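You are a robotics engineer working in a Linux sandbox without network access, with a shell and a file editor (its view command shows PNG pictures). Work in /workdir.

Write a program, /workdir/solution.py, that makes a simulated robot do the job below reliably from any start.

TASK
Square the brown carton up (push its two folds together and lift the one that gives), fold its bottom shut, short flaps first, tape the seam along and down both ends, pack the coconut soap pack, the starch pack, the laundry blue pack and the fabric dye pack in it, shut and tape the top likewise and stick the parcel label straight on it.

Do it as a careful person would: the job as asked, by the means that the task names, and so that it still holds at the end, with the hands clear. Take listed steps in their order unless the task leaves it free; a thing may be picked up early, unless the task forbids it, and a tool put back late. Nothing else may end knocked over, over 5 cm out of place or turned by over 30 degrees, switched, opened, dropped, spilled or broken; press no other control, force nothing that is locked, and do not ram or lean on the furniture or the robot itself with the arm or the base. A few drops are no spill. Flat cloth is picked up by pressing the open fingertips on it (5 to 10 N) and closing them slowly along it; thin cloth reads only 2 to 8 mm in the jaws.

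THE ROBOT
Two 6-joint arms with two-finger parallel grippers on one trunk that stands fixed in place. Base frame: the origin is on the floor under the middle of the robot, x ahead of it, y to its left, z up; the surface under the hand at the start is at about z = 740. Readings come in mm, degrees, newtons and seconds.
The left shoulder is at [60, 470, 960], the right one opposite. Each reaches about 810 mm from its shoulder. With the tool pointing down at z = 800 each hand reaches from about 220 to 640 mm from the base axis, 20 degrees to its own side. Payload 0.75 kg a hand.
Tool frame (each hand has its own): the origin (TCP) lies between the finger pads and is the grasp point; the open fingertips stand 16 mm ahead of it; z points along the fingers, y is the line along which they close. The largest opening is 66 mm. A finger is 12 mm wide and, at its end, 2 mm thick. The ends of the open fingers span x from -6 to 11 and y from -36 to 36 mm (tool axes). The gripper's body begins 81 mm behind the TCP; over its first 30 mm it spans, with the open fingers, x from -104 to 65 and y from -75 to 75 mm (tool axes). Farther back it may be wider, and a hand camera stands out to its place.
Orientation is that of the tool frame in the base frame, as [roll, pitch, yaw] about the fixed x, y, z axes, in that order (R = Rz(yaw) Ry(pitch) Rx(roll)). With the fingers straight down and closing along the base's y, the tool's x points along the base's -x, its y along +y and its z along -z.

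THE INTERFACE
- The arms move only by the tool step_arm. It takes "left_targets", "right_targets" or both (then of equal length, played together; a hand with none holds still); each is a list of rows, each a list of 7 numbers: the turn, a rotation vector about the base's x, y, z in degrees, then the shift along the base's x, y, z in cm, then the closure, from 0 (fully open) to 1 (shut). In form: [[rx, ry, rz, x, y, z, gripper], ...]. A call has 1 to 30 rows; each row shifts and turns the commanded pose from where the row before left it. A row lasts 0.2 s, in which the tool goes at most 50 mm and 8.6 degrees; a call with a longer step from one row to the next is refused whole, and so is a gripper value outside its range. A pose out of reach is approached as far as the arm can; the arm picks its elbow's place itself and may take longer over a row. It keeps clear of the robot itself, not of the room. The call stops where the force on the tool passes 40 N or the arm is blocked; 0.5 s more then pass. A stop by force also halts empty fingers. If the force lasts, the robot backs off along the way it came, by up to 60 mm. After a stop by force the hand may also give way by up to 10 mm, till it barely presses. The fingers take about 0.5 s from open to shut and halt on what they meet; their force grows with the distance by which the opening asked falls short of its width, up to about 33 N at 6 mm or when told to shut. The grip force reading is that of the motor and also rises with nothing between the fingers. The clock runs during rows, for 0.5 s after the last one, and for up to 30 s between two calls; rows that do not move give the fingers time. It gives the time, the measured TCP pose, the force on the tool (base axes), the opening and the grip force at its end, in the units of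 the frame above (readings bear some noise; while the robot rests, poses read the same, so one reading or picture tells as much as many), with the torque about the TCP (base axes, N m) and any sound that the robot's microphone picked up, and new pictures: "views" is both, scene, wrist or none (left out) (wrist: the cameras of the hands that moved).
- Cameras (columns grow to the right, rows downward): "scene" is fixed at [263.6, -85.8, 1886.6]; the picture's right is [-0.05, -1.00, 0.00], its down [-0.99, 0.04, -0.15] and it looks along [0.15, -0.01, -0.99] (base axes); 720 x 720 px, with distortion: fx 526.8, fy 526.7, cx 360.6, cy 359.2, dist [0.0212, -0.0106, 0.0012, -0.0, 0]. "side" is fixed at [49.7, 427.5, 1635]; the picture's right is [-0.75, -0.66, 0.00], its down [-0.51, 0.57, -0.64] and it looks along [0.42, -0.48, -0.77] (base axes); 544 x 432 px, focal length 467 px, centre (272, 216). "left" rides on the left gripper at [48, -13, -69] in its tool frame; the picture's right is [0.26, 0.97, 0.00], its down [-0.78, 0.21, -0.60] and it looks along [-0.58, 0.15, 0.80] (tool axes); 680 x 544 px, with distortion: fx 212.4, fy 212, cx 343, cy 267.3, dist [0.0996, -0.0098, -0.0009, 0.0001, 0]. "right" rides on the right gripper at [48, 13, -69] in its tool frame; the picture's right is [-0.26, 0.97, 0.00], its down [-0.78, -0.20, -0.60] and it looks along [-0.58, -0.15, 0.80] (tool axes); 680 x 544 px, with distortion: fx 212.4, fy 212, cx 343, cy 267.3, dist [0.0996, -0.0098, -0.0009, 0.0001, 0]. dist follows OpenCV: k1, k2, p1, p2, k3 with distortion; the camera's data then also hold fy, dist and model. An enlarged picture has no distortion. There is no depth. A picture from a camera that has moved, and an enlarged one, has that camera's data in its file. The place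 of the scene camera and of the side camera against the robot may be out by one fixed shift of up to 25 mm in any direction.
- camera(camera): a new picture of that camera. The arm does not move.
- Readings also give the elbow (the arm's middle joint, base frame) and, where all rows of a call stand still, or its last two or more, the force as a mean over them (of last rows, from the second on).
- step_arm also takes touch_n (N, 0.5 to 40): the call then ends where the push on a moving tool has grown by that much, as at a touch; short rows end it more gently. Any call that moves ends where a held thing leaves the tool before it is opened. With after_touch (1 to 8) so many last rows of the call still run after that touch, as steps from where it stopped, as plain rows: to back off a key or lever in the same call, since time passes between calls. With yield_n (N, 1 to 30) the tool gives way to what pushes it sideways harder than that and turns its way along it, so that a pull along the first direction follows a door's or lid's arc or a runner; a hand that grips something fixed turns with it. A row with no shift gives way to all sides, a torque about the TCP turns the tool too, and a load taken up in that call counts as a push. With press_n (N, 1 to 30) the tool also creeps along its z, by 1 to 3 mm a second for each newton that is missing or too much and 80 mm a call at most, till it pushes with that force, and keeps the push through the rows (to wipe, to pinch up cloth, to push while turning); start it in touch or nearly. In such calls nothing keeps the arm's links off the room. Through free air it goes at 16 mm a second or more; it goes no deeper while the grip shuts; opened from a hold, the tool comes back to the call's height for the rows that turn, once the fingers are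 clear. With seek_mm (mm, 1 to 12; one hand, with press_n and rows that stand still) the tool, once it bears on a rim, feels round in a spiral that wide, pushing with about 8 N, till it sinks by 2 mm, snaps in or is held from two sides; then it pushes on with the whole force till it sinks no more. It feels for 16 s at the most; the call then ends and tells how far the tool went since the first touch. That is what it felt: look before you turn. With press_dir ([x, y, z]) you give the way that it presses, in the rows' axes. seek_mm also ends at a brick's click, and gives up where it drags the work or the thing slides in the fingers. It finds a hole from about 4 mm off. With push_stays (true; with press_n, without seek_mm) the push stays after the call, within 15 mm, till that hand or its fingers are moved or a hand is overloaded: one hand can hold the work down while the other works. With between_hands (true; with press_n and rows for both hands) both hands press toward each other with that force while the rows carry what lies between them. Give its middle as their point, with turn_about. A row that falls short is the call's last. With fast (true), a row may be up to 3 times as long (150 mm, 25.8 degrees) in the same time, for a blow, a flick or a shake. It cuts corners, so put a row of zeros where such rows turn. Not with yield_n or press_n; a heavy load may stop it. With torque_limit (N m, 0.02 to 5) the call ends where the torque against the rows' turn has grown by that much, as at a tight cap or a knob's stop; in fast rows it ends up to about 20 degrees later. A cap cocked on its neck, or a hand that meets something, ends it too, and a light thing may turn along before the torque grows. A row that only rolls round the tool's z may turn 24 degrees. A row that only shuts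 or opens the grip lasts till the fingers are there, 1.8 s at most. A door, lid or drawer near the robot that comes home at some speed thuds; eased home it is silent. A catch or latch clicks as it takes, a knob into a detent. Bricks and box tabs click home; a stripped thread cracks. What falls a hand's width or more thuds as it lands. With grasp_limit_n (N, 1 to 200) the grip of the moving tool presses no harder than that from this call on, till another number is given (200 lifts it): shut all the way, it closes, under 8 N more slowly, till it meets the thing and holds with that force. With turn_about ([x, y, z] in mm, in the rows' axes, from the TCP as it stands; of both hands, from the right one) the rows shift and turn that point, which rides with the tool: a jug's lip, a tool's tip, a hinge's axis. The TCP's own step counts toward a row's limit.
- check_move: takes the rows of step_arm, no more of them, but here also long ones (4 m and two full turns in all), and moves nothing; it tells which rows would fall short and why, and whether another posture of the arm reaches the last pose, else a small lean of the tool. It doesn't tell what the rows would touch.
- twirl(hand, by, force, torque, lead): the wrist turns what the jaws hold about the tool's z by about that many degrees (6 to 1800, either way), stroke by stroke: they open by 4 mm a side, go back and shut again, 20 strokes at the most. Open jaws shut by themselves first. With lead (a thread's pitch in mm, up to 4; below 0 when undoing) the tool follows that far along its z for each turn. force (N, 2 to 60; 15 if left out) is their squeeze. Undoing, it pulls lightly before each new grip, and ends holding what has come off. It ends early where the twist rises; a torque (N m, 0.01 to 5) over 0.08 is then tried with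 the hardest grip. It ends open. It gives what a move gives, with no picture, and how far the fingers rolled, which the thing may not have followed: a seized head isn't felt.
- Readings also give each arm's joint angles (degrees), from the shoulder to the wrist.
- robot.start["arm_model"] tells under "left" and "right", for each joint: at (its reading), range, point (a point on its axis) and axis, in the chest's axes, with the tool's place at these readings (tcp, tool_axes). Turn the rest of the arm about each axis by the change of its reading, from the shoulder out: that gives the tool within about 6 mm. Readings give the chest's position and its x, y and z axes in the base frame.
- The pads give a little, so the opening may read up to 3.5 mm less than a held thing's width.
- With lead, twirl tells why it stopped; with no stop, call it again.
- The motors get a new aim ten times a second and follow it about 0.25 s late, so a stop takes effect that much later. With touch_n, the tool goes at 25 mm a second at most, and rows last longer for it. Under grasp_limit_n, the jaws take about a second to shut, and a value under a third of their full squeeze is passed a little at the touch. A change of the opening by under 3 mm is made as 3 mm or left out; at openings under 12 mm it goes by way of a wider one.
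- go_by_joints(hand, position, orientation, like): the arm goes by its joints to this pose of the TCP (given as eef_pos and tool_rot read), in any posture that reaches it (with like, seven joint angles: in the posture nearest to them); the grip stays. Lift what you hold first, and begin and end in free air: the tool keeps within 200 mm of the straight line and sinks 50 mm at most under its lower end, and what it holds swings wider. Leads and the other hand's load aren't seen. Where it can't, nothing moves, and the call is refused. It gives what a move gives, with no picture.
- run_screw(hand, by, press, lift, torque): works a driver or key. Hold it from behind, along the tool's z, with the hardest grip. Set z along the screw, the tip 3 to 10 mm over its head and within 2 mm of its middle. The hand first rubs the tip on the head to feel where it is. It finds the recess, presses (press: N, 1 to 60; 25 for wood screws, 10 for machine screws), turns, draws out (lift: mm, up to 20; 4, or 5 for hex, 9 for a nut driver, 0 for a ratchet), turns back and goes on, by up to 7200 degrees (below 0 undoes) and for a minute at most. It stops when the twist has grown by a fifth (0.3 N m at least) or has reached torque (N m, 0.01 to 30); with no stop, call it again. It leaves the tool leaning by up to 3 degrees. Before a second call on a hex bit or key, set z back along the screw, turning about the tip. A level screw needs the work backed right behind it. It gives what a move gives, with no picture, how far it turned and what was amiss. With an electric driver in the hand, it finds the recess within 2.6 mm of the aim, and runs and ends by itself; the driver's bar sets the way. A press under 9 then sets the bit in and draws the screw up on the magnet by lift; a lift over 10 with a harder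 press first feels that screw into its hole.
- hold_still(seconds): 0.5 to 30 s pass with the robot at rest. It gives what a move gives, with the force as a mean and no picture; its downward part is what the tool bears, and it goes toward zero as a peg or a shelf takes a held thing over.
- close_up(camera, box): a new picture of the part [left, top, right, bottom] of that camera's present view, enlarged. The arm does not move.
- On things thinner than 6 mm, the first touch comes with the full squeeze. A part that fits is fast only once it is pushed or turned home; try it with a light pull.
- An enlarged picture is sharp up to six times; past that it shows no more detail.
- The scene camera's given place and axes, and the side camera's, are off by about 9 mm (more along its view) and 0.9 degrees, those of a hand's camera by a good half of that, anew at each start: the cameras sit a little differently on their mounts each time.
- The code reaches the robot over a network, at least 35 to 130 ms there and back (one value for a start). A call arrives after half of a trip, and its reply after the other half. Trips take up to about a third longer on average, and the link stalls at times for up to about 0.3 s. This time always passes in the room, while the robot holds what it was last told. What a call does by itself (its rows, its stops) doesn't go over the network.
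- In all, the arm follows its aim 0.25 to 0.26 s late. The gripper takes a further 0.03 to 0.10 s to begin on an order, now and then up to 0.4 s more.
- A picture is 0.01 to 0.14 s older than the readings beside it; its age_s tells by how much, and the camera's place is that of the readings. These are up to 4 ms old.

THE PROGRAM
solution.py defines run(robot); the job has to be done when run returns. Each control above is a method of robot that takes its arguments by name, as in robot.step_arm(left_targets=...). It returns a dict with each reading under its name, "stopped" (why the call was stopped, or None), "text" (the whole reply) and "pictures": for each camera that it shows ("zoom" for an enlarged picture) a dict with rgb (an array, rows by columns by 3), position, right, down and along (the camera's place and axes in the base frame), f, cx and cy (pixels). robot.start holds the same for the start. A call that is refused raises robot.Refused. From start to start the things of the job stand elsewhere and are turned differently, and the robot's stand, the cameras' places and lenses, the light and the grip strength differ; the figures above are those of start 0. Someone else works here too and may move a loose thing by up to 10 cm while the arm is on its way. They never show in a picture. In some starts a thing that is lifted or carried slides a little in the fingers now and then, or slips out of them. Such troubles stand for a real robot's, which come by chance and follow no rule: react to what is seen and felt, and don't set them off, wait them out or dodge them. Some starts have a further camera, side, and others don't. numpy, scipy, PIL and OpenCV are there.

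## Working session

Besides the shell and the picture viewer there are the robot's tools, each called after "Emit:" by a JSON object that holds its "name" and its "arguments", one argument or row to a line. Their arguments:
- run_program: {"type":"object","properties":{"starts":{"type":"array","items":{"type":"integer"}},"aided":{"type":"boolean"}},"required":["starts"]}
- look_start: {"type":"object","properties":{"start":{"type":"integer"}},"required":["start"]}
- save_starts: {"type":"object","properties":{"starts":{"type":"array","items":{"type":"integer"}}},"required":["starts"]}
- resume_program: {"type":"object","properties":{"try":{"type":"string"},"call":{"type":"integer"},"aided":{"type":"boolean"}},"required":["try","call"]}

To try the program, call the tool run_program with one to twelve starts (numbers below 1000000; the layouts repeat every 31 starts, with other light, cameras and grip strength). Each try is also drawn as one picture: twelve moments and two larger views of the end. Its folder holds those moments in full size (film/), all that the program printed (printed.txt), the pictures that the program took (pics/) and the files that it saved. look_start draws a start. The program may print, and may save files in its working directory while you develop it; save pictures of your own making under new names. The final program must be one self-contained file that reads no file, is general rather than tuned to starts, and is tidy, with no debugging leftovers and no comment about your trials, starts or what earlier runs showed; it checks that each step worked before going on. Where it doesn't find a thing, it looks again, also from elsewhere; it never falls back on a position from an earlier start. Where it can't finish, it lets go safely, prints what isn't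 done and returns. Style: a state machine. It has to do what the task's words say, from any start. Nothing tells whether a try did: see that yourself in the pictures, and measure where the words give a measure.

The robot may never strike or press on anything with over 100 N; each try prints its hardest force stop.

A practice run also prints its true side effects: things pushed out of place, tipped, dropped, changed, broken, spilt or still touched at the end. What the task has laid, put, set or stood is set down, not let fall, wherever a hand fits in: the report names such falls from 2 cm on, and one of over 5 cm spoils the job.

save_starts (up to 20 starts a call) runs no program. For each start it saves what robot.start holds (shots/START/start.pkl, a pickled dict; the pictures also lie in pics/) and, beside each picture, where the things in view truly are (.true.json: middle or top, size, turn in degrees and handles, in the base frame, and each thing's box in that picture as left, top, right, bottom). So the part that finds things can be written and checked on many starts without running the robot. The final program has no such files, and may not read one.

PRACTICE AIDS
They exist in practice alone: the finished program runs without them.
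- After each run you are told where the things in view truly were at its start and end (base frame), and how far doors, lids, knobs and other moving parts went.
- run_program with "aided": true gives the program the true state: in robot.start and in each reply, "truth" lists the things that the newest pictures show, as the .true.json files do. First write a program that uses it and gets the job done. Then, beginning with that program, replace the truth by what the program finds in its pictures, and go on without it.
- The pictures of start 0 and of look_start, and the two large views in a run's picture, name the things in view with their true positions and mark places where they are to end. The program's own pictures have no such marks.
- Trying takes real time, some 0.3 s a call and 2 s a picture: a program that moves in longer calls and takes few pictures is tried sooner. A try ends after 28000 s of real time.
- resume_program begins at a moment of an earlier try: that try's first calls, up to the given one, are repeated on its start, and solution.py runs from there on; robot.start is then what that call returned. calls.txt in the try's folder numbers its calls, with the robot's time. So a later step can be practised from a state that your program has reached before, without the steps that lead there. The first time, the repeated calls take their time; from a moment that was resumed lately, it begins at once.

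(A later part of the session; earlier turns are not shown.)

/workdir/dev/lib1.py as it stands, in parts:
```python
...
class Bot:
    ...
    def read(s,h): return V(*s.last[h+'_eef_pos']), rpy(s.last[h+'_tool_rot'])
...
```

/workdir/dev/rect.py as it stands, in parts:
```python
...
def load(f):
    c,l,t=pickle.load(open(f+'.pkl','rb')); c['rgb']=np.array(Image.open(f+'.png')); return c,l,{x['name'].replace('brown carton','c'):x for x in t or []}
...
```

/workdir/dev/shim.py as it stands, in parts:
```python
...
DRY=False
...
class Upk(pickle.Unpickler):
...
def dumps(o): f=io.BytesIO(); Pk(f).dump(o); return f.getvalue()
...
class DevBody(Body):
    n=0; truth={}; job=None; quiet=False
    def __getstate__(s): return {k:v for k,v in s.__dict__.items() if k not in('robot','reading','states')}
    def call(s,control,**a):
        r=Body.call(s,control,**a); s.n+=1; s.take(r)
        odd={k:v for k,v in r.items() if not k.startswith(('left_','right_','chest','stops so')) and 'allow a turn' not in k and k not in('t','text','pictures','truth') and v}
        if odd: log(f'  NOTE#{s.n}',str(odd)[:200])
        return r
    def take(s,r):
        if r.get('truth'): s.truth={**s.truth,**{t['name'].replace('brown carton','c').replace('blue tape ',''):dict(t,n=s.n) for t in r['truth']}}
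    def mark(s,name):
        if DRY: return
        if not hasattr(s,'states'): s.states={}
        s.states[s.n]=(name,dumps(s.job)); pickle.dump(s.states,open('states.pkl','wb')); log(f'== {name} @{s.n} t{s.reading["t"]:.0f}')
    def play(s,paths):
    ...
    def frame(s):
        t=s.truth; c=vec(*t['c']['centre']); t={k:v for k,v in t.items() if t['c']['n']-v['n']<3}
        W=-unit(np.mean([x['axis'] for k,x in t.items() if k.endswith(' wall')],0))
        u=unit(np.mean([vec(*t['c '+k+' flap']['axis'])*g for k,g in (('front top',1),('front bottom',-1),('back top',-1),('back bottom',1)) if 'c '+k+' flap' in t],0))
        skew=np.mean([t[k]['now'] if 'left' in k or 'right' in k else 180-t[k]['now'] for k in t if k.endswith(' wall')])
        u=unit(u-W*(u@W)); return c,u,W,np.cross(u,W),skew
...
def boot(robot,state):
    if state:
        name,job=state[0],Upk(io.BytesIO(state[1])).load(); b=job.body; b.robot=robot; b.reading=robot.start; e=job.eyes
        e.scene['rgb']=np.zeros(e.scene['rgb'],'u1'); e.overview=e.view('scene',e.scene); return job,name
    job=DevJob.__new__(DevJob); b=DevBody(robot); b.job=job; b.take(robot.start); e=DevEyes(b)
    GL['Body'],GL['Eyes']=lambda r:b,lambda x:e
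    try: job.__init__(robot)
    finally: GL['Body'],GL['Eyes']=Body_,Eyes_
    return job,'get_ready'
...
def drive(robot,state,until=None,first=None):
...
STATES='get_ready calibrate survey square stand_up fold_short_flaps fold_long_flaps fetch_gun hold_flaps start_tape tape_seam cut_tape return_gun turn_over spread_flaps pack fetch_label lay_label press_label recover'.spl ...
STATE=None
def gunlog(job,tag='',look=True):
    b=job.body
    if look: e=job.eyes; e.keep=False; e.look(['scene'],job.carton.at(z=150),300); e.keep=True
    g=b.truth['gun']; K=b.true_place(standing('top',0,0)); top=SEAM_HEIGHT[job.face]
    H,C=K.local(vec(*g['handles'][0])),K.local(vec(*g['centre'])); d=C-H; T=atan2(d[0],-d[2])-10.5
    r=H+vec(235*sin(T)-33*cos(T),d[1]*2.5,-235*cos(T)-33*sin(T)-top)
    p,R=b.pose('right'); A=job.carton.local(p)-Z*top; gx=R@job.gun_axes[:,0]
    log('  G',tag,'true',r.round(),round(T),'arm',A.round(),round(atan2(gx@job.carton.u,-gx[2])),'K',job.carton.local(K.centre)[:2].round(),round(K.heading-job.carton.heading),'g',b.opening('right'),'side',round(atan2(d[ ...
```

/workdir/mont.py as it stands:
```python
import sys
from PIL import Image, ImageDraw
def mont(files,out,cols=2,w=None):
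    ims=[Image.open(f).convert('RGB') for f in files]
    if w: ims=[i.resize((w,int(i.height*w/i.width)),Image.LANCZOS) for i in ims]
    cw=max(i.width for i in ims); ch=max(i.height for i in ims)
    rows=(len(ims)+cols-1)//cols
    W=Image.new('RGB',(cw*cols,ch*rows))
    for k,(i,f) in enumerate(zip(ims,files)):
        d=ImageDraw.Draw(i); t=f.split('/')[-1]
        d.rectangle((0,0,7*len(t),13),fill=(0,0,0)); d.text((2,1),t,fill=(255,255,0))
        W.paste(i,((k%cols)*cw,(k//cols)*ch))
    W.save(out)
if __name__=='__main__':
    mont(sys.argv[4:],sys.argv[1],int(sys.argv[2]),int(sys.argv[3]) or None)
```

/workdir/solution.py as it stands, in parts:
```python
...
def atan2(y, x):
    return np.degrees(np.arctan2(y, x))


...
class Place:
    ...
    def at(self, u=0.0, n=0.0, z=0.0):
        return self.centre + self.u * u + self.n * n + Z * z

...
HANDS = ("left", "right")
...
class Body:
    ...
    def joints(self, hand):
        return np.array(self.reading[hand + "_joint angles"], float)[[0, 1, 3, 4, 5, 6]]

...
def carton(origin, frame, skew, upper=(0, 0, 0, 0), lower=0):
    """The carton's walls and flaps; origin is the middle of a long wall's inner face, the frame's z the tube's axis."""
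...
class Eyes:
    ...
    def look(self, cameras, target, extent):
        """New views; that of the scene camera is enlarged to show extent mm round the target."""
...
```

```bash
cd /workdir && cat dev/dry.py; cat dev/fake.py; cat dev/room.py
```

```text
"""dry run of all motions for all layouts: reach, joint margins, arm-arm clearance, hand-carton clearance"""
import sys; sys.path.insert(0,'.')
import mk
exec(mk.build(sys.argv[1])); DRY=True; DRYLOG=[]
def segd(a,b,c,d):
    t=np.linspace(0,1,9)[:,None]; P=a+(b-a)*t; Q=c+(d-c)*t; return np.linalg.norm(P[:,None]-Q[None],axis=2).min()
def caps(b,h,q):
    a=b.arms[h]; e,w,R,_=links(h,q); p=w+R[:,2]*HAND; T=lambda *v:p+R@vec(*v)
    C=[(T(0,0,10),T(0,0,-40),10),(T(0,-25,-70),T(0,25,-70),22),(T(0,-58,-100),T(0,58,-100),19),(T(0,0,-110),w,35),(T(-88,0,-115),T(-50,0,-130),22),(T(50,0,-80),T(50,0,-85),17),(w,e,30)]
    if a.weight>4:
        G=R@b.job.gun_axes; g=lambda *v:p+G@(vec(*v)-GUN_GRIP); C+=[(g(-50,0,0),g(65,0,0),20),(g(137,27,0),g(137,27,0),58),(g(235,-33,-15),g(235,-33,15),13)]
    return C
def pts(b,h):
    a=b.arms[h]; p,R=forward(h,a.aim); o=(1-a.grip)*33; P=[]
    if b.held and h=='left': o=b.held[1]/2
    for s in (0,.25,.5,.75): P+=[(x,y*(o+2+37*s),16-97*s) for x in (-6-24*s,11+24*s) for y in (1,-1)]
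    P+=[(x,y,z) for x in (-25,0,25) for y in (-75,-40,0,40,75) for z in (-81,-111)]+[(x,y,z) for x,z in ((65,-69),(65,-94),(-101,-96),(-75,-108),(-104,-130),(-90,-150)) for y in (-25,0,25)]+[(x,y,z) for x in (-35,35) for y in (-35,35) for z in (-140,-170,-200)]
    P=p+np.array(P)@R.T
    if a.weight>4:
        G=R@b.job.gun_axes; P=np.r_[P,[p+G@(vec(x+r*cos(k),y+r*sin(k),z)-GUN_GRIP) for x,y,r in ((137,27,53),(235,-33,12),(-55,0,11)) for k in range(0,360,45) for z in (-27,27)]]
    if b.held and h=='left':
        (l,w,t),B=b.held[0],b.held[2]; P=np.r_[P,[p+R[:,2]*16+R@B@vec(x*l/2,y*w/2,z) for x in (-1,0,1) for y in (-1,1) for z in (PACK_BITE,PACK_BITE-t)]]
    return P
def panels(face,short,long):
    top=SEAM_HEIGHT[face]; L=[]
    for s in (1,-1):
        L+=[(vec(s*111.7,-77,0),Y*154,Z*(top-7)),(vec(-112,s*76.7,0),X*224,Z*(top-3.5)),(vec(s*111.7,-73,top-7),Y*146,76*vec(-s*sin(short),0,cos(short))),(vec(-108,s*76.7,top-3.5),X*216,76*vec(0,-s*sin(long),cos(long)))]
    return L
def clear(P,K,pan):
    Q=np.stack([(P-K.centre)@K.u,(P-K.centre)@K.n,P[:,2]-TABLE],1); m=999
    for o,a,b in pan:
        d=Q-o; m=min(m,np.linalg.norm(d-np.clip(d@a/(a@a),0,1)[:,None]*a-np.clip(d@b/(b@b),0,1)[:,None]*b,axis=1).min()-1.7)
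    return m
class DryBody(DevBody):
    held=None; pan=None; swinging=False
    def joints(s,h): return s.arms[h].aim
    def wait(s,t): s.t+=t
    def opening(s,h): return 22 if s.arms[h].weight else 0
    def grip(s,h,c,**k):
        s.arms[h].grip=c; s.t+=1
        if s.cur=='pack':
            size=PACKS[s.name][0]; R=s.aim(h)[1]; y=unit(R[:,1]); u=unit(np.cross(y,Z)); s.held=(size,size[1],R.T@np.stack([u,y,np.cross(u,y)],1)) if c==1 else None; return size[1]
        return {'stand_up':3,'fetch_gun':22}.get(s.cur,50)
    def swing(s,*a,**k):
        s.swinging=True; Body_.swing(s,*a,**k); s.swinging=False
    def play(s,paths):
        N=len(next(iter(paths.values()))); s.t+=N*.2+.7; s.sounds=['rip','snap']; st=s.stat.setdefault(s.cur+s.job.face[0].upper(),dict(reach=0,marg=999,q5=99,gap=999,low=999,box=999))
        for i in range(N):
            for h,P in paths.items():
                a=s.arms[h]; a.aim,a.grip,a.push=P[i]; q=a.aim
                st['reach']=max(st['reach'],np.linalg.norm(links(h,q)[1]-SHOULDER[h])); st['marg']=min(st['marg'],(q-LOWEST).min(),(HIGHEST-q).min()); st['q5']=min(st['q5'],q[4])
                if s.pan and (s.swinging and not s.stale() or s.cur in('pack','fetch_gun','return_gun')):
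                    c=clear(pts(s,h),s.K,s.pan)
                    if c<st['box']: st['box']=c; s.where[s.cur]=(h,s.K.local(s.aim(h)[0]).round(),getattr(s,'name',''))
            if i%3==0 or i==N-1:
                A,B=[caps(s,h,s.arms[h].aim) for h in HANDS]
                if len(paths)>1 or 'tape' in s.cur or 'label' in s.cur: st['gap']=min(st['gap'],min(segd(a,b,c,d)-r-r2 for a,b,r in A for c,d,r2 in B))
                st['low']=min(st['low'],*[p[2]-r-(TABLE if p[0]-r>175 else 834) for a,b,r in A[2:7]+B[2:7] for p in (a,b)])
    def mark(s,n): s.cur=n; s.moves=0
    def move(s,*a,**k): s.moves+=1; Body_.move(s,*a,**k)
    def stale(s): return s.moves>0 and s.cur in('turn_over','fold_long_flaps','fold_short_flaps','spread_flaps','cut_tape')
S0=pickle.load(open('shots/0/start.pkl','rb'))
class DryEyes:
    def __init__(s,b,L):
        s.b=b; s.L=L; s.lenses={}
        for h in HANDS:
            R=Rotation.from_euler('xyz',S0[h+'_tool_rot'],degrees=True).as_matrix(); s.lenses[h]=R.T@(S0['pictures'][h]['position']-S0[h+'_eef_pos']),R.T@axes_of(S0['pictures'][h])
    def look(s,cams,*a): s.b.pics+=len(cams); return [namedtuple('V','camera')(c) for c in cams]
    def sight_flat(s,v,K): return namedtuple('E','view')(v)
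    def calibrate(s,K,e): return .5,K
    def refine(s,views,thing,place,shape,*a): return Sighting(thing,place,shape,.1,1)
    def gun_in_hand(s,hold): G=pitch(-TWIST)@hold[1] if s.b.cur=='fetch_gun' else hold[1]; return G@-GUN_GRIP,G
    def locate(s,views,things,near,reach,turns):
        b=s.b; t=things[0]; L=s.L; shape=np.array(t.usual)
        if t.name=='carton':
            if len(shape)==1: P=Place(*L['c']) if shape[0]<5 else near.moved(-5)
            else:
                P=b.job.station.moved(turned=TURN if shape[1]>40 else 0); b.K=P; b.pan=panels(b.job.face,shape[2],shape[1])
        elif t.name=='tape gun': P=Place(*L['gun']).moved(-93.7,-17.3)
        elif t.name=='label': P=Place(*L['lab'][:2],L['lab'][2]+90)
        else: b.name=t.name; P=Place(*L['packs'][t.name.split()[-2]])
        return Sighting(t,P,shape,.1,1)
FIRST='calibrate'; SHOW=None; TURN=4; TWIST=5
LAY=pickle.load(open('dev/layouts.pkl','rb')); USE=range(31)
if len(sys.argv)>2: exec(sys.argv[2])
ALL={}
for i in USE:
    L=LAY[i]; b=DryBody.__new__(DryBody); b.arms={h:Arm(h) for h in HANDS}; b.t=0; b.stat={}; b.where={}; b.sounds=[]; b.pics=0; e=DryEyes(b,L); GL['Body'],GL['Eyes']=lambda r:b,lambda x:e; job=b.job=DevJob(None); GL['Body']=Body_
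    for h,a in b.arms.items(): a.aim=a.solve(vec(350,-450*SIDE[h],1080),leaning(Y))
    step=getattr(job,FIRST)
    try:
        while step: b.mark(step.__name__); b.cur=step.__name__; step=step()
    except Trouble as e: print(i,b.cur,job.face,getattr(b,'name',''),e)
    if SHOW: print(i,eval(SHOW),end=' | ')
    for k,v in b.stat.items():
        A=ALL.setdefault(k,{})
        for n,x in v.items():
            if n not in A or (x>A[n][0] if n=='reach' else x<A[n][0]): A[n]=(x,i,b.where.get(k[:-1]))
print('t',b.t,'pics',b.pics)
for k,v in ALL.items(): print(k,*[f'{n} {x:.0f}({i})' for n,(x,i,w) in v.items() if x<999],v['box'][2] if v['box'][0]<15 else '')
"""smoke test of solution.py with a kinematic robot and a scripted, rendered world: python3 dev/fake.py [start]"""
import sys,os,json,glob
st=int(sys.argv[1]) if len(sys.argv)>1 else 15
W='/workdir'; exec(open(W+'/solution.py').read()); LAY=pickle.load(open(W+'/dev/layouts.pkl','rb'))[st]
os.makedirs('/tmp/fake',exist_ok=True); os.chdir('/tmp/fake'); [os.remove(f) for f in glob.glob('*')]
Rot=Rotation; WORLD={}; PAINT={BROWN:(170,125,80),BLUE:(40,80,170),GREEN:(120,170,120),YELLOW:(200,180,60),RED:(180,50,50),WHITE:(250,250,250),None:(60,60,60)}
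class Robot:
    class Refused(Exception): pass
    def __init__(s):
        s.start=pickle.load(open(f'{W}/shots/{st}/start.pkl','rb')); s.start.pop('truth',0)
        s.P={h:(np.array(s.start[h+'_eef_pos']),Rot.from_euler('xyz',s.start[h+'_tool_rot'],degrees=True).as_matrix()) for h in HANDS}; s.t=0
        s.lens={h:(s.P[h][1].T@(s.start['pictures'][h]['position']-s.P[h][0]),s.P[h][1].T@axes_of(s.start['pictures'][h])) for h in HANDS}
        for p in s.start['pictures'].values(): p['rgb']=np.full_like(p['rgb'],150)
    def rep(s,pics={}):
        r=dict(t=s.t,stopped=None,text='',pictures=pics,heard='rip, snap' if CUR[0] in('start_tape','cut_tape') else None)
        for h,(p,R) in s.P.items():
            q=inverse(h,p,R); w={'stand_up':3,'pack':48,'fetch_label':0,'lay_label':0}.get(CUR[0],22)
            r.update({h+'_eef_pos':list(p),h+'_tool_rot':list(Rot.from_matrix(R).as_euler('xyz',degrees=True)),h+'_joint angles':list(np.insert(q+sag(h,q),2,0)),h+'_contact_force':[0,0,0],h+'_wrist_torque':[0,0,0],h+'_grip_width':w,h+'_gripper_force':0})
        return r
    def go_by_joints(s,hand,position,orientation,like=None): s.P[hand]=np.array(position),Rot.from_euler('xyz',orientation,degrees=True).as_matrix(); return s.rep()
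    def step_arm(s,left_targets=None,right_targets=None,**k):
        json.dumps([left_targets,right_targets,k])
        for h,rows in (('left',left_targets),('right',right_targets)):
            for r in rows or []:
                assert np.linalg.norm(r[:3])<=8.6 and np.linalg.norm(r[3:6])<=5 and 0<=r[6]<=1 and len(rows)<=30
                p,R=s.P[h]; s.P[h]=p+np.array(r[3:6])*10,Rot.from_rotvec(r[:3],degrees=True).as_matrix()@R
        s.t+=.2*len(left_targets or right_targets)+.6; return s.rep()
    def hold_still(s,seconds): s.t+=seconds; return s.rep()
    def draw(s,c):
        c['rgb']=np.full(c['rgb'].shape,150,'u1'); v=View('',c,c['position'],axes_of(c))
        for parts in WORLD.values():
            for col,V in parts:
                V=(V[:,None]+(V-V[:,None])*vec(0,.25,.5)[:,None,None,None]).reshape(-1,3); V=V[v.rays(V)[1]>10]
                if len(V)>2: cv2.fillConvexPoly(c['rgb'],cv2.convexHull((v.project(V)*8).astype(np.int32)),PAINT[col],shift=3)
        return c
    def camera(s,camera):
        c=dict(s.start['pictures'][camera]); c.pop('dist',0)
        if camera in HANDS:
            q=inverse(camera,*s.P[camera]); p,R=forward(camera,q+sag(camera,q)); c['position']=p+R@s.lens[camera][0]; c['right'],c['down'],c['along']=(R@s.lens[camera][1]).T
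        return s.rep({camera:s.draw(c)})
    def close_up(s,camera,box):
        json.dumps(box); c=dict(s.start['pictures'][camera]); k=720/(box[2]-box[0]); c.pop('dist',0); c.pop('fy',0)
        c.update(f=c['f']*k,cx=(c['cx']-box[0])*k,cy=(c['cy']-box[1])*k,rgb=np.zeros((720,720,3))); return s.rep({'zoom':s.draw(c)})
CUR=['']; _mark=DevBody.mark
def mark(s,n): CUR[0]=n; _mark(s,n)
DevBody.mark=mark; _find=Job.find; _check=Job.check_gun
def find(s,things,near,*a):
    t=things[0]; shape=np.array(t.usual)
    if t.name=='carton': P=(Place(*LAY['c']) if shape[0]<5 else near.moved(-5)) if len(shape)==1 else s.station.moved(turned=4 if shape[1]>40 else 0)
    elif t.name=='tape gun': P=Place(*LAY['gun']).moved(-93.7,-17.3)
    elif t.name=='label': P=Place(*LAY['lab'][:2],LAY['lab'][2]+90)
    else: P=Place(*LAY['packs'][t.name.split()[-2]])
    WORLD[t.name]=t.model(P,shape); return _find(s,things,near,*a)
def check(s):
    p,R=s.body.pose('right'); p=p-R@s.body.arms['right'].point; G=R@s.gun_axes; WORLD['tape gun']=tape_gun(p-G@GUN_GRIP,G); _check(s); del WORLD['tape gun']
Job.find=find; Job.check_gun=check
t0=time.time(); run(Robot()); L=open('log.txt').read().splitlines()
print(*[l[:150] for l in L if l.startswith(('TROU','CRASH')) or len(sys.argv)>2 and l.startswith((' see',' conf',' cal',' inh'))],sep='\n'); print(*L[-8:],sep='\n'); print('cpu',time.time()-t0)
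exec(open('dev/lib1.py').read())
import json,glob
for i in range(31):
    T={}
    for f in glob.glob(f'shots/{i}/pics/*.true.json'):
        t=json.load(open(f)); t=t if isinstance(t,list) else t['things']
        for x in t: T[x['name']]=x
    c=T['brown carton']; C=V(*c['centre']); u=Rz(c['yaw'])@X; w=np.cross(Z,u)
    def dist(t,p):
        q=Rz(t['yaw']).T@(p-V(*t['centre'])); return np.linalg.norm(np.maximum(np.abs(q[:2])-V(*t['size'][:2])/2,0))
    tr=T.get('goods tray',T['starch pack']); g=T.get('blue tape gun')
    print(i,C[:2].astype(int),int(c['yaw']),'L',[int(dist(tr,C-112*u+s*w)) for s in (-35,0,35)],'tray',[int(x) for x in tr['centre'][:2]],int(tr['yaw']),'gun',g and ([int(x) for x in g['centre'][:2]],int(g['yaw']),[int(dist(g,C+262*u+s*w)) for s in (-35,0,35)]),'lab',[int(x) for x in T['parcel label']['centre'][:2]],int(T['parcel label']['yaw']))
print(g)
```

```bash
cd /workdir && cat > mk.py <<'E'
"""mk.py exp.py [run call]...: builds solution.py from src + shim + experiment (+ saved states for resumes)"""
import sys,pickle,base64,glob,os,zlib
def build(exp): return ''.join(open(f).read() for f in sorted(glob.glob('src/*.py'))+['dev/shim.py'])+open(exp).read()
if __name__=='__main__':
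    src=build(sys.argv[1]); A=sys.argv[2:]
    if A:
        st=[pickle.load(open((f'runs/{r}' if os.path.isdir(f'runs/{r}') else glob.glob(f'runs/{r}*')[0])+'/states.pkl','rb'))[int(c)] for r,c in zip(A[::2],A[1::2])]
        src+=f"import zlib\nSTATE=pickle.loads(zlib.decompress(base64.b64decode({base64.b64encode(zlib.compress(pickle.dumps(st)))!r})))\n"
    open('solution.py','w').write(src)
E
python3 - <<'E'
s=open('dev/shim.py').read()
s=s.replace("""        name,job=state[0],Upk(io.BytesIO(state[1])).load(); b=job.body;""","""        def off(c):
            b=c[1].body; b.reading=robot.start
            if hasattr(b,'stamp'): return abs(b.stamp-robot.start['t'])+np.abs(b.stampq-b.joints('right')).sum()
            return sum(np.abs(b.arms[h].aim-b.joints(h)).sum() for h in HANDS)
        name,job=min([(n,Upk(io.BytesIO(d)).load()) for n,d in state],key=off); b=job.body;""")
s=s.replace("""        s.states[s.n]=(name,dumps(s.job));""","""        s.cur=name; s.stamp=s.reading['t']; s.stampq=s.joints('right'); s.states[s.n]=(name,dumps(s.job));""")
s=s.replace("""    def grip(s,h,c,**k):
        t=s.reading""","""        if not DRY and not s.quiet and s.cur in TRACE: TRACE[s.cur](s.job)
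    def grip(s,h,c,**k):
        t=s.reading""")
s=s.replace("STATE=None\n","STATE=None; TRACE={}\n").replace("job=None; quiet=False","job=None; quiet=False; cur=''")
s=s.replace("""    if look: e=job.eyes; e.keep=False; e.look(['scene'],job.carton.at(z=150),300); e.keep=True""","""    if look: e=job.eyes; e.keep=False; v=e.look(['scene'],job.carton.at(z=150),230)[0]; e.keep=True; Image.fromarray(np.clip(v.rgb,0,255).astype('u1')).save(f'g{b.n:03d}.png')""")
s=s.replace("""'side',round(atan2(d[1],np.hypot(d[0],d[2]))))""","""'side',round(atan2(d[1],np.hypot(d[0],d[2]))),'tip',round(atan2(b.frame()[2]@K.u,abs(b.frame()[2][2])),1))""")
open('dev/shim.py','w').write(s)
E
cat > dev/x2.py <<'E'
class DevJob(Job): pass
def run(robot):
    for n in ('start_tape','tape_seam','cut_tape'): TRACE[n]=gunlog
    drive(robot,STATE,until=lambda j,n:n in('return_gun',) or n=='recover')
E
python3 mk.py dev/x2.py 056_start11 373 056_start1 156 && python3 -c "
exec(open('solution.py').read()); print(len(STATE))"; grep -n "^373\|^ *373\|^ *156" runs/056_start11/calls.txt runs/056_start1/calls.txt | cut -c1-150
```

```text
2
runs/056_start11/calls.txt:156:156 339.4 s close_up
runs/056_start11/calls.txt:373:373 800.5 s step_arm
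runs/056_start1/calls.txt:156:156 323.5 s step_arm
```

Emit:
{"name": "resume_program", "arguments": {
  "try": "056_start1",
  "call": 156,
  "aided": true
}}

```text
start 1: the program ran to its end; ended at 378 s after 35 calls; force stops 0; side effects: tape gun is still touched; picture: runs/057_start1/film.png
truly, at the start (base frame, mm): brown carton middle [471.0, -69.0, 742.0], turned -98.0 degrees; coconut soap pack middle [592.0, 258.0, 762.0], turned -145.0 degrees; brown carton inside top [427.0, -63.0, 818.0], turned -98.0 degrees; starch pack middle [541.0, 330.0, 761.0], turned -145.0 degrees; laundry blue pack middle [487.0, 184.0, 759.0], turned -145.0 degrees; fabric dye pack middle [436.0, 256.0, 758.0], turned -145.0 degrees; parcel label middle [486.0, -620.0, 815.0], turned -89.0 degrees; brown carton left bottom flap middle [392.0, -22.0, 748.0], turned to 0.0 degrees (shut 90.0, open 0.0); brown carton front bottom flap middle [383.0, -56.0, 742.0], turned to 0.0 degrees (shut 90.0, open 0.0); brown carton left wall middle [476.0, -34.0, 748.0], turned to 2.0 degrees (shut 90.0, open 0.0); brown carton back bottom flap middle [362.0, -205.0, 751.0], turned to 0.0 degrees (shut 90.0, open 0.0); goods tray middle [514.0, 257.0, 745.0], turned 125.0 degrees; brown carton left top flap middle [560.0, -46.0, 748.0], turned to 0.0 degrees (shut 90.0, open 0.0); brown carton back wall middle [450.0, -217.0, 751.0], turned to 178.0 degrees (shut 90.0, open 0.0); brown carton front top flap middle [559.0, -82.0, 742.0], turned to 0.0 degrees (shut 90.0, open 0.0); brown carton back top flap middle [537.0, -230.0, 751.0], turned to 0.0 degrees (shut 90.0, open 0.0)
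truly, at the end (base frame, mm): brown carton middle [330.0, -103.0, 866.0], turned -32.0 degrees; coconut soap pack middle [592.0, 258.0, 762.0], turned -145.0 degrees; brown carton inside top [370.0, -38.0, 911.0], turned -32.0 degrees; starch pack middle [541.0, 330.0, 761.0], turned -145.0 degrees; laundry blue pack middle [487.0, 184.0, 759.0], turned -145.0 degrees; fabric dye pack middle [436.0, 256.0, 758.0], turned -145.0 degrees; parcel label middle [486.0, -620.0, 815.0], turned -89.0 degrees; blue tape gun middle [285.0, 23.0, 1112.0], turned -19.0 degrees; brown carton left bottom flap middle [306.0, 3.0, 904.0], turned to 104.2 degrees (shut 90.0, open 0.0); brown carton back bottom flap middle [388.0, -3.0, 916.0], turned to 91.0 degrees (shut 90.0, open 0.0); brown carton front bottom flap middle [350.0, -71.0, 917.0], turned to 90.8 degrees (shut 90.0, open 0.0); brown carton left wall middle [274.0, 22.0, 866.0], turned to 90.9 degrees (shut 90.0, open 0.0); brown carton back wall middle [408.0, 29.0, 866.0], turned to 89.1 degrees (shut 90.0, open 0.0); brown carton right bottom flap middle [432.0, -76.0, 906.0], turned to 101.0 degrees (shut 90.0, open 0.0); brown carton right wall middle [465.0, -95.0, 866.0], turned to 90.9 degrees (shut 90.0, open 0.0); brown carton left top flap middle [274.0, 22.0, 782.0], turned to -0.0 degrees (shut 90.0, open 0.0)
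truly, parts that move: brown carton left bottom flap turns from 90 (shut) to 0 (open) degrees: 0 at the start, 0 to 163.5 on the way, 104.2 at the end; brown carton front bottom flap turns from 90 (shut) to 0 (open) degrees: 0 at the start, -2.1 to 90.9 on the way, 90.8 at the end; brown carton left wall turns from 90 (shut) to 0 (open) degrees: 2 at the start, 2 to 135 on the way, 90.9 at the end; brown carton back bottom flap turns from 90 (shut) to 0 (open) degrees: 0 at the start, -7.2 to 91 on the way, 91 at the end; brown carton left top flap turns from 90 (shut) to 0 (open) degrees: 0 at the start, 0 to 0 on the way, -0 at the end; brown carton back wall turns from 90 (shut) to 0 (open) degrees: 178 at the start, 45 to 178 on the way, 89.1 at the end; brown carton front top flap turns from 90 (shut) to 0 (open) degrees: 0 at the start, 0 to 4.5 on the way, 1.6 at the end; brown carton back top flap turns from 90 (shut) to 0 (open) degrees: 0 at the start, -2 to 1.5 on the way, 1.2 at the end
```

Emit:
{"name": "resume_program", "arguments": {
  "try": "056_start11",
  "call": 373,
  "aided": true
}}

```text
start 11: the program ran to its end; ended at 854 s after 36 calls; force stops 0; side effects: tape gun is still touched; picture: runs/058_start11/film.png
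truly, at the start (base frame, mm): brown carton middle [497.0, 38.0, 742.0], turned -121.0 degrees; coconut soap pack middle [542.0, 350.0, 762.0], turned 38.0 degrees; brown carton inside top [459.0, 61.0, 818.0], turned -121.0 degrees; starch pack middle [596.0, 281.0, 761.0], turned 38.0 degrees; laundry blue pack middle [642.0, 429.0, 759.0], turned 38.0 degrees; fabric dye pack middle [696.0, 360.0, 758.0], turned 38.0 degrees; parcel label middle [420.0, -494.0, 815.0], turned -68.0 degrees; brown carton back bottom flap middle [343.0, -44.0, 751.0], turned to 0.0 degrees (shut 90.0, open 0.0); brown carton back wall middle [419.0, -90.0, 751.0], turned to 178.0 degrees (shut 90.0, open 0.0); brown carton back top flap middle [495.0, -136.0, 751.0], turned to 0.0 degrees (shut 90.0, open 0.0); brown carton left bottom flap middle [442.0, 112.0, 748.0], turned to 0.0 degrees (shut 90.0, open 0.0); brown carton front bottom flap middle [421.0, 84.0, 742.0], turned to 0.0 degrees (shut 90.0, open 0.0); goods tray middle [619.0, 355.0, 745.0], turned -52.0 degrees; brown carton left wall middle [515.0, 68.0, 748.0], turned to 2.0 degrees (shut 90.0, open 0.0); brown carton front top flap middle [573.0, -8.0, 742.0], turned to 0.0 degrees (shut 90.0, open 0.0); brown carton left top flap middle [588.0, 24.0, 748.0], turned to 0.0 degrees (shut 90.0, open 0.0)
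truly, at the end (base frame, mm): brown carton middle [341.0, -88.0, 792.0], turned 152.0 degrees; coconut soap pack middle [405.0, -76.0, 765.0], turned -28.0 degrees; brown carton inside top [376.0, -20.0, 748.0], turned 152.0 degrees; starch pack middle [442.0, -15.0, 764.0], turned -26.0 degrees; laundry blue pack middle [321.0, -26.0, 762.0], turned 152.0 degrees; fabric dye pack middle [351.0, 29.0, 761.0], turned 151.0 degrees; parcel label middle [420.0, -494.0, 815.0], turned -68.0 degrees; blue tape gun middle [281.0, 34.0, 1040.0], turned -6.0 degrees; brown carton right top flap middle [312.0, 14.0, 837.0], turned to 92.6 degrees (shut 90.0, open 0.0); brown carton back top flap middle [396.0, 14.0, 843.0], turned to 90.5 degrees (shut 90.0, open 0.0); brown carton front top flap middle [358.0, -54.0, 843.0], turned to 90.5 degrees (shut 90.0, open 0.0); brown carton right wall middle [278.0, 32.0, 792.0], turned to 90.4 degrees (shut 90.0, open 0.0); brown carton left top flap middle [442.0, -54.0, 837.0], turned to 92.8 degrees (shut 90.0, open 0.0); brown carton back wall middle [414.0, 48.0, 792.0], turned to 89.6 degrees (shut 90.0, open 0.0); brown carton back bottom flap middle [396.0, 14.0, 742.0], turned to 90.1 degrees (shut 90.0, open 0.0); brown carton front bottom flap middle [358.0, -54.0, 742.0], turned to 90.1 degrees (shut 90.0, open 0.0)
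truly, parts that move: brown carton back bottom flap turns from 90 (shut) to 0 (open) degrees: 0 at the start, -7.1 to 90.8 on the way, 90.1 at the end; brown carton back wall turns from 90 (shut) to 0 (open) degrees: 178 at the start, 45 to 178 on the way, 89.6 at the end; brown carton back top flap turns from 90 (shut) to 0 (open) degrees: 0 at the start, -76.2 to 90.6 on the way, 90.5 at the end; brown carton left bottom flap turns from 90 (shut) to 0 (open) degrees: 0 at the start, 0 to 162.9 on the way, 89.7 at the end; brown carton front bottom flap turns from 90 (shut) to 0 (open) degrees: 0 at the start, -1.6 to 91 on the way, 90.1 at the end; brown carton left wall turns from 90 (shut) to 0 (open) degrees: 2 at the start, 2 to 135 on the way, 90.4 at the end; brown carton front top flap turns from 90 (shut) to 0 (open) degrees: 0 at the start, -66.5 to 90.7 on the way, 90.5 at the end; brown carton left top flap turns from 90 (shut) to 0 (open) degrees: 0 at the start, 0 to 136.7 on the way, 92.8 at the end
```

```bash
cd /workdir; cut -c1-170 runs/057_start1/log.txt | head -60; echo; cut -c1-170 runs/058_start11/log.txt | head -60
```

```text
== start_tape @156 t324
 inhand#159 [-34.7 -0.9 -45. ] 40.0 side 0.9 true [-34.8 4.1 -45.2] 39.4 side -0.1
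#160 r p[493 -120 857] e[1 2 4] F[2 2 2] g22
 G true [142. -1. -63.] -7 arm [143. 2. -62.] -8 K [-2. -7.] 1 g 21.8 side -1 tip 0.0
 G true [144. -3. -67.] -7 arm [144. -0. -66.] -8 K [-2. -7.] 1 g 21.8 side -1 tip 0.0
 NOTE#164 {'heard': 'rip, rip'}
#164 r p[472 -107 905] e[-5 4 -4] F[5 -2 -12] g22
 G true [125. -2. -17.] -5 arm [119. 1. -14.] -8 K [-2. -7.] 1 g 22.1 side -2 tip 0.0
== tape_seam @165 t340
 NOTE#166 {'heard': 'rip, rip'}
#166 r p[431 -80 931] e[6 -4 0] F[11 8 10] g22
 G true [70. 2. 10.] 12 arm [69. -0. 12.] 11 K [-2. -7.] 1 g 21.8 side -1 tip 0.0
#168 l p[368 34 951] e[2 -2 7] F[-11 8 -1] g0
 G true [70. -3. 10.] 12 arm [67. -1. 11.] 11 K [-3. -5.] 1 g 21.8 side -2 tip 0.0
#170 l p[367 35 922] e[1 -1 0] F[-2 1 23] g0
 G true [67. -2. 10.] 12 arm [66. -1. 12.] 11 K [-3. -5.] 1 g 21.8 side -1 tip 0.0
 NOTE#172 {'heard': 'rip, rip, rip, rip'}
#172 r p[299 16 930] e[11 -2 -1] F[-1 -12 4] g22
 G true [-92. 8. 11.] 13 arm [-94. 4. 11.] 12 K [-3. -5.] 1 g 21.8 side 0 tip 0.0
== cut_tape @173 t357
#174 r p[253 45 901] e[-3 4 4] F[5 -22 -6] g22
 G true [-146. 6. -15.] 55 arm [-148. 1. -18.] 54 K [-3. -5.] 1 g 21.8 side -1 tip 0.0
 NOTE#176 {'heard': 'rip'}
#176 r p[274 34 895] e[3 3 0] F[-8 26 -4] g22
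 G true [-127. 8. -26.] 53 arm [-124. 4. -24.] 55 K [-3. -5.] 1 g 22.4 side -2 tip 0.0
 NOTE#178 {'heard': 'rip'}
#178 r p[275 35 877] e[5 4 4] F[-6 5 2] g22
 G true [-127. 7. -44.] 53 arm [-124. 6. -42.] 55 K [-3. -5.] 1 g 22.4 side -2 tip 0.0
#180 r p[277 33 871] e[6 2 -1] F[-6 23 -5] g22
 G true [-126. 4. -51.] 45 arm [-122. 5. -48.] 47 K [-3. -5.] 1 g 22.4 side -3 tip 0.0
 NOTE#182 {'heard': 'snap'}
#182 r p[275 33 871] e[4 2 0] F[-6 24 -5] g22
 G true [-131. 4. -52.] 38 arm [-124. 4. -48.] 41 K [-3. -5.] 1 g 22.4 side -3 tip 0.0
#184 r p[258 43 966] e[3 1 -3] F[3 11 -5] g22
 G true [-144. 12. 46.] 5 arm [-143. 2. 47.] 6 K [-3. -5.] 1 g 22.1 side 1 tip 0.0
#186 l p[368 36 958] e[2 0 6] F[-2 0 -7] g0
 G true [-142. 10. 47.] 5 arm [-144. 2. 48.] 5 K [-6. -0.] 3 g 22.1 side 1 tip 0.0
#188 l p[351 82 1018] e[1 -1 6] F[11 -8 2] g0
 G true [-142. 10. 47.] 5 arm [-144. 2. 49.] 5 K [-6. -0.] 3 g 22.1 side 1 tip 0.0
== return_gun @190 t378
== end @190 t378
 T bB91 bW89 fB91 lB104 lW91 rB101 rW91 ('c', [330, -103, 866], -32.0, 90) ('gun', [285, 23, 1112], -19.0, 91)

== start_tape @373 t800
 inhand#375 [-27.6 -0.5 -44.5] 42.2 side 0.7 true [-30.5 0.3 -43.4] 41.7 side -0.1
#376 r p[503 -87 783] e[-1 -1 4] F[4 1 2] g22
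 G true [142. 2. -62.] -7 arm [143. -1. -62.] -8 K [3. -1.] -1 g 21.8 side -1 tip 0.0
 G true [141. 5. -68.] -8 arm [143. -1. -69.] -8 K [3. -1.] -1 g 21.8 side 0 tip 0.0
 G true [142. 3. -68.] -7 arm [142. 1. -69.] -8 K [3. -1.] -1 g 21.8 side -1 tip 0.0
 G true [141. 5. -68.] -8 arm [142. -0. -69.] -8 K [3. -1.] -1 g 21.8 side 0 tip 0.0
 NOTE#384 {'heard': 'rip, snap, rip, rip'}
#384 r p[483 -73 830] e[-5 5 -5] F[4 -2 -13] g22
 G true [126. 5. -18.] -5 arm [119. 2. -15.] -8 K [3. -1.] -1 g 22.1 side -1 tip 0.0
== tape_seam @385 t816
 NOTE#386 {'heard': 'rip, rip'}
#386 r p[437 -50 856] e[5 -1 -1] F[12 8 10] g22
 G true [66. 5. 11.] 11 arm [67. 1. 11.] 11 K [3. -1.] -1 g 21.8 side 0 tip 0.0
#388 l p[359 54 870] e[0 0 -1] F[-9 7 3] g0
 G true [65. 4. 11.] 11 arm [66. 1. 10.] 11 K [3. -1.] -1 g 21.8 side 0 tip 0.0
#390 l p[359 54 849] e[0 0 0] F[-2 2 28] g0
 G true [66. 5. 11.] 12 arm [65. 1. 11.] 10 K [3. -1.] -1 g 21.8 side 0 tip 0.0
 NOTE#392 {'heard': 'rip, rip, rip'}
#392 r p[291 27 857] e[7 -1 0] F[-1 -12 7] g22
 G true [-97. 5. 11.] 12 arm [-98. 3. 12.] 11 K [3. -1.] -1 g 21.8 side 0 tip 0.0
== cut_tape @393 t833
#394 r p[246 48 823] e[-4 2 0] F[4 -18 -3] g22
 G true [-148. -3. -23.] 55 arm [-148. 0. -22.] 54 K [3. -1.] -1 g 21.8 side 0 tip 0.0
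 NOTE#396 {'heard': 'rip'}
#396 r p[270 36 818] e[5 -1 -3] F[-8 23 -8] g22
 G true [-126. -2. -32.] 53 arm [-120. 1. -27.] 55 K [3. -1.] -1 g 22.1 side -1 tip 0.0
 NOTE#398 {'heard': 'rip'}
#398 r p[272 37 800] e[7 0 0] F[-6 7 1] g22
 G true [-126. -0. -51.] 53 arm [-119. 3. -46.] 55 K [3. -1.] -1 g 22.4 side 0 tip 0.0
 NOTE#400 {'heard': 'snap, rip'}
#400 r p[272 34 796] e[7 -3 -2] F[-6 20 -7] g22
 G true [-126. -1. -56.] 45 arm [-117. 0. -49.] 47 K [3. -1.] -1 g 22.4 side -1 tip 0.0
 NOTE#402 {'heard': 'snap'}
#402 r p[249 48 893] e[1 1 -2] F[1 4 -8] g22
 G true [-154. 6. 47.] 3 arm [-145. 2. 48.] 5 K [3. -1.] -1 g 22.1 side 1 tip 0.0
#404 l p[359 54 877] e[0 0 -2] F[-1 0 -7] g0
 G true [-154. 7. 49.] 3 arm [-146. 3. 50.] 5 K [1. 0.] -1 g 22.1 side 2 tip 0.0
#406 l p[336 98 935] e[-2 -1 -4] F[9 -9 -4] g0
 G true [-154. 7. 50.] 3 arm [-147. 3. 51.] 5 K [1. 0.] -1 g 22.1 side 2 tip 0.0
== return_gun @408 t853
== end @408 t853
 T bB90 bT90 bW90 fB90 fT90 lT93 rT93 rW90 ('c', [341, -88, 792], 152.0, 90) ('gun', [281, 34, 1040], -6.0, 91)
```

```bash
cd /workdir && ls -d runs/*start4; for d in runs/*start4; do echo $d; awk '/== fetch_gun/{p=1} p' $d/log.txt | cut -c1-220 | head -24; done; grep -h "grip right 1.00" runs/05[4-6]*/log.txt | head -20
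```

```text
runs/008_start4
runs/010_start4
runs/014_start4
runs/015_start4
runs/033_start4
runs/034_start4
runs/035_start4
runs/008_start4
runs/010_start4
runs/014_start4
runs/015_start4
runs/033_start4
runs/034_start4
== fetch_gun @51 t125
 T bB52 fB52 lB88 lW91 rB88 rW91 ([346, -94, 866], -35.0, 90)
#54 r p[413 -338 744] e[-3 1 -1] F[-2 0 5] g66
#57 r p[460 -341 851] e[2 0 2] F[-13 -4 -3] g22
 NOTE {'stopped': 'stopped in row 8 (right hand): the held thing left the tool; the commanded pose is now the measured one', 'stopped in row 8 (right hand)': 'the held thing left the tool; the commanded pos
#59
TROUBLE stopped in row 8 (right hand): the held thing left the tool; the commanded pose is now the measured one
 T bB52 fB52 lB88 rW91 ([346, -94, 866], -35.0, 90)
runs/035_start4
== fetch_gun @51 t125
 T bB52 fB52 lB88 lW91 rB88 rW91 ([346, -94, 866], -35.0, 90)
#54 r p[416 -337 745] e[0 2 1] F[4 1 3] g66
grip 9.8 21.9
#57 r p[458 -340 851] e[0 1 1] F[-12 -4 -4] g22
move force 11.4 21.9
 T bB52 bW89 fB52 rB88 rW91 ([346, -94, 866], -35.0, 90)
 inhand 36.8 grip [50.9 0.1 -11.9] pt [154.5 33.1 100.8] was [0. 0. 16.]
 [500.0, -324.0, 851.0] 37 [424.0, -339.0, 907.0]
 T bB52 bW89 fB52 lB88 rW91 ([346, -94, 866], -35.0, 90)
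grip 33.1 21.9
grip force 33.1 21.9
 T bB52 bW89 fB52 rB88 rW91 ([346, -94, 866], -35.0, 90)
 inhand 36.8 grip [51. -0.1 -11.8] pt [154.4 32.9 100.8] was [0. 0. 16.]
 [500.0, -324.0, 851.0] 37 [424.0, -339.0, 907.0]
 T bB52 bW89 fB52 lB88 rW91 ([346, -94, 866], -35.0, 90)
wait force 32.5 21.9
 T bB52 bW89 fB52 rB88 rW91 ([346, -94, 866], -35.0, 90)
 inhand 37.2 grip [50.7 0.3 -12.1] pt [154.2 33.3 101.7] was [0. 0. 16.]
 [500.0, -324.0, 851.0] 37 [425.0, -339.0, 907.0]
 T bB52 bW89 fB52 lB88 rW91 ([346, -94, 866], -35.0, 90)
 NOTE {'stopped': 'stopped in row 8 (right hand): the held thing left the tool; the commanded pose is now the measured one', 'stopped in row 8 (right hand)': 'the held thing left the tool; the commanded pos
#66
TROUBLE stopped in row 8 (right hand): the held thing left the tool; the commanded pose is now the measured oneawk: fatal: cannot open file `runs/033_start4/log.txt' for reading: No such file or directory
```

```bash
cd /workdir; ls runs/035_start4 runs/035_start4/film; tail -12 runs/035_start4/calls.txt; tail -5 runs/035_start4/log.txt | cut -c1-600; cat runs/035_start4/printed.txt | tail -5 | cut -c1-400
```

```text
runs/035_start4:
calls.txt
film
film.png
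log.txt
p052_gun.png
p058_inhand.png
p059_move.png
p061_inhand.png
p062_grip.png
p064_inhand.png
p065_wait.png
p067_trouble.png
pics
printed.txt
solution.py
states.pkl

runs/035_start4/film:
00_0s.png
01_12s.png
02_25s.png
03_39s.png
04_54s.png
05_70s.png
06_77s.png
07_91s.png
08_104s.png
09_122s.png
10_138s.png
11_149s.png
56 137.9 s step_arm
57 141.4 s step_arm
58 141.5 s close_up
59 141.9 s close_up
60 143.0 s step_arm
61 143.1 s close_up
62 143.4 s close_up
63 145.6 s hold_still
64 145.7 s close_up
65 146.1 s close_up
66 149.2 s step_arm
67 149.3 s close_up
 T bB52 bW89 fB52 lB88 rW91 ([346, -94, 866], -35.0, 90)
 NOTE {'stopped': 'stopped in row 8 (right hand): the held thing left the tool; the commanded pose is now the measured one', 'stopped in row 8 (right hand)': 'the held thing left the tool; the commanded pos
#66
TROUBLE stopped in row 8 (right hand): the held thing left the tool; the commanded pose is now the measured one
 T bB52 fB52 lB88 rW91 ([346, -94, 866], -35.0, 90)
```

```bash
cd /workdir && python3 mont.py v/a.png 3 500 runs/035_start4/p052_gun.png runs/035_start4/p065_wait.png runs/035_start4/p067_trouble.png runs/035_start4/p064_inhand.png runs/034_start4/p0*trouble.png runs/035_start4/film/11_149s.png
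```

```text
(no output)
```

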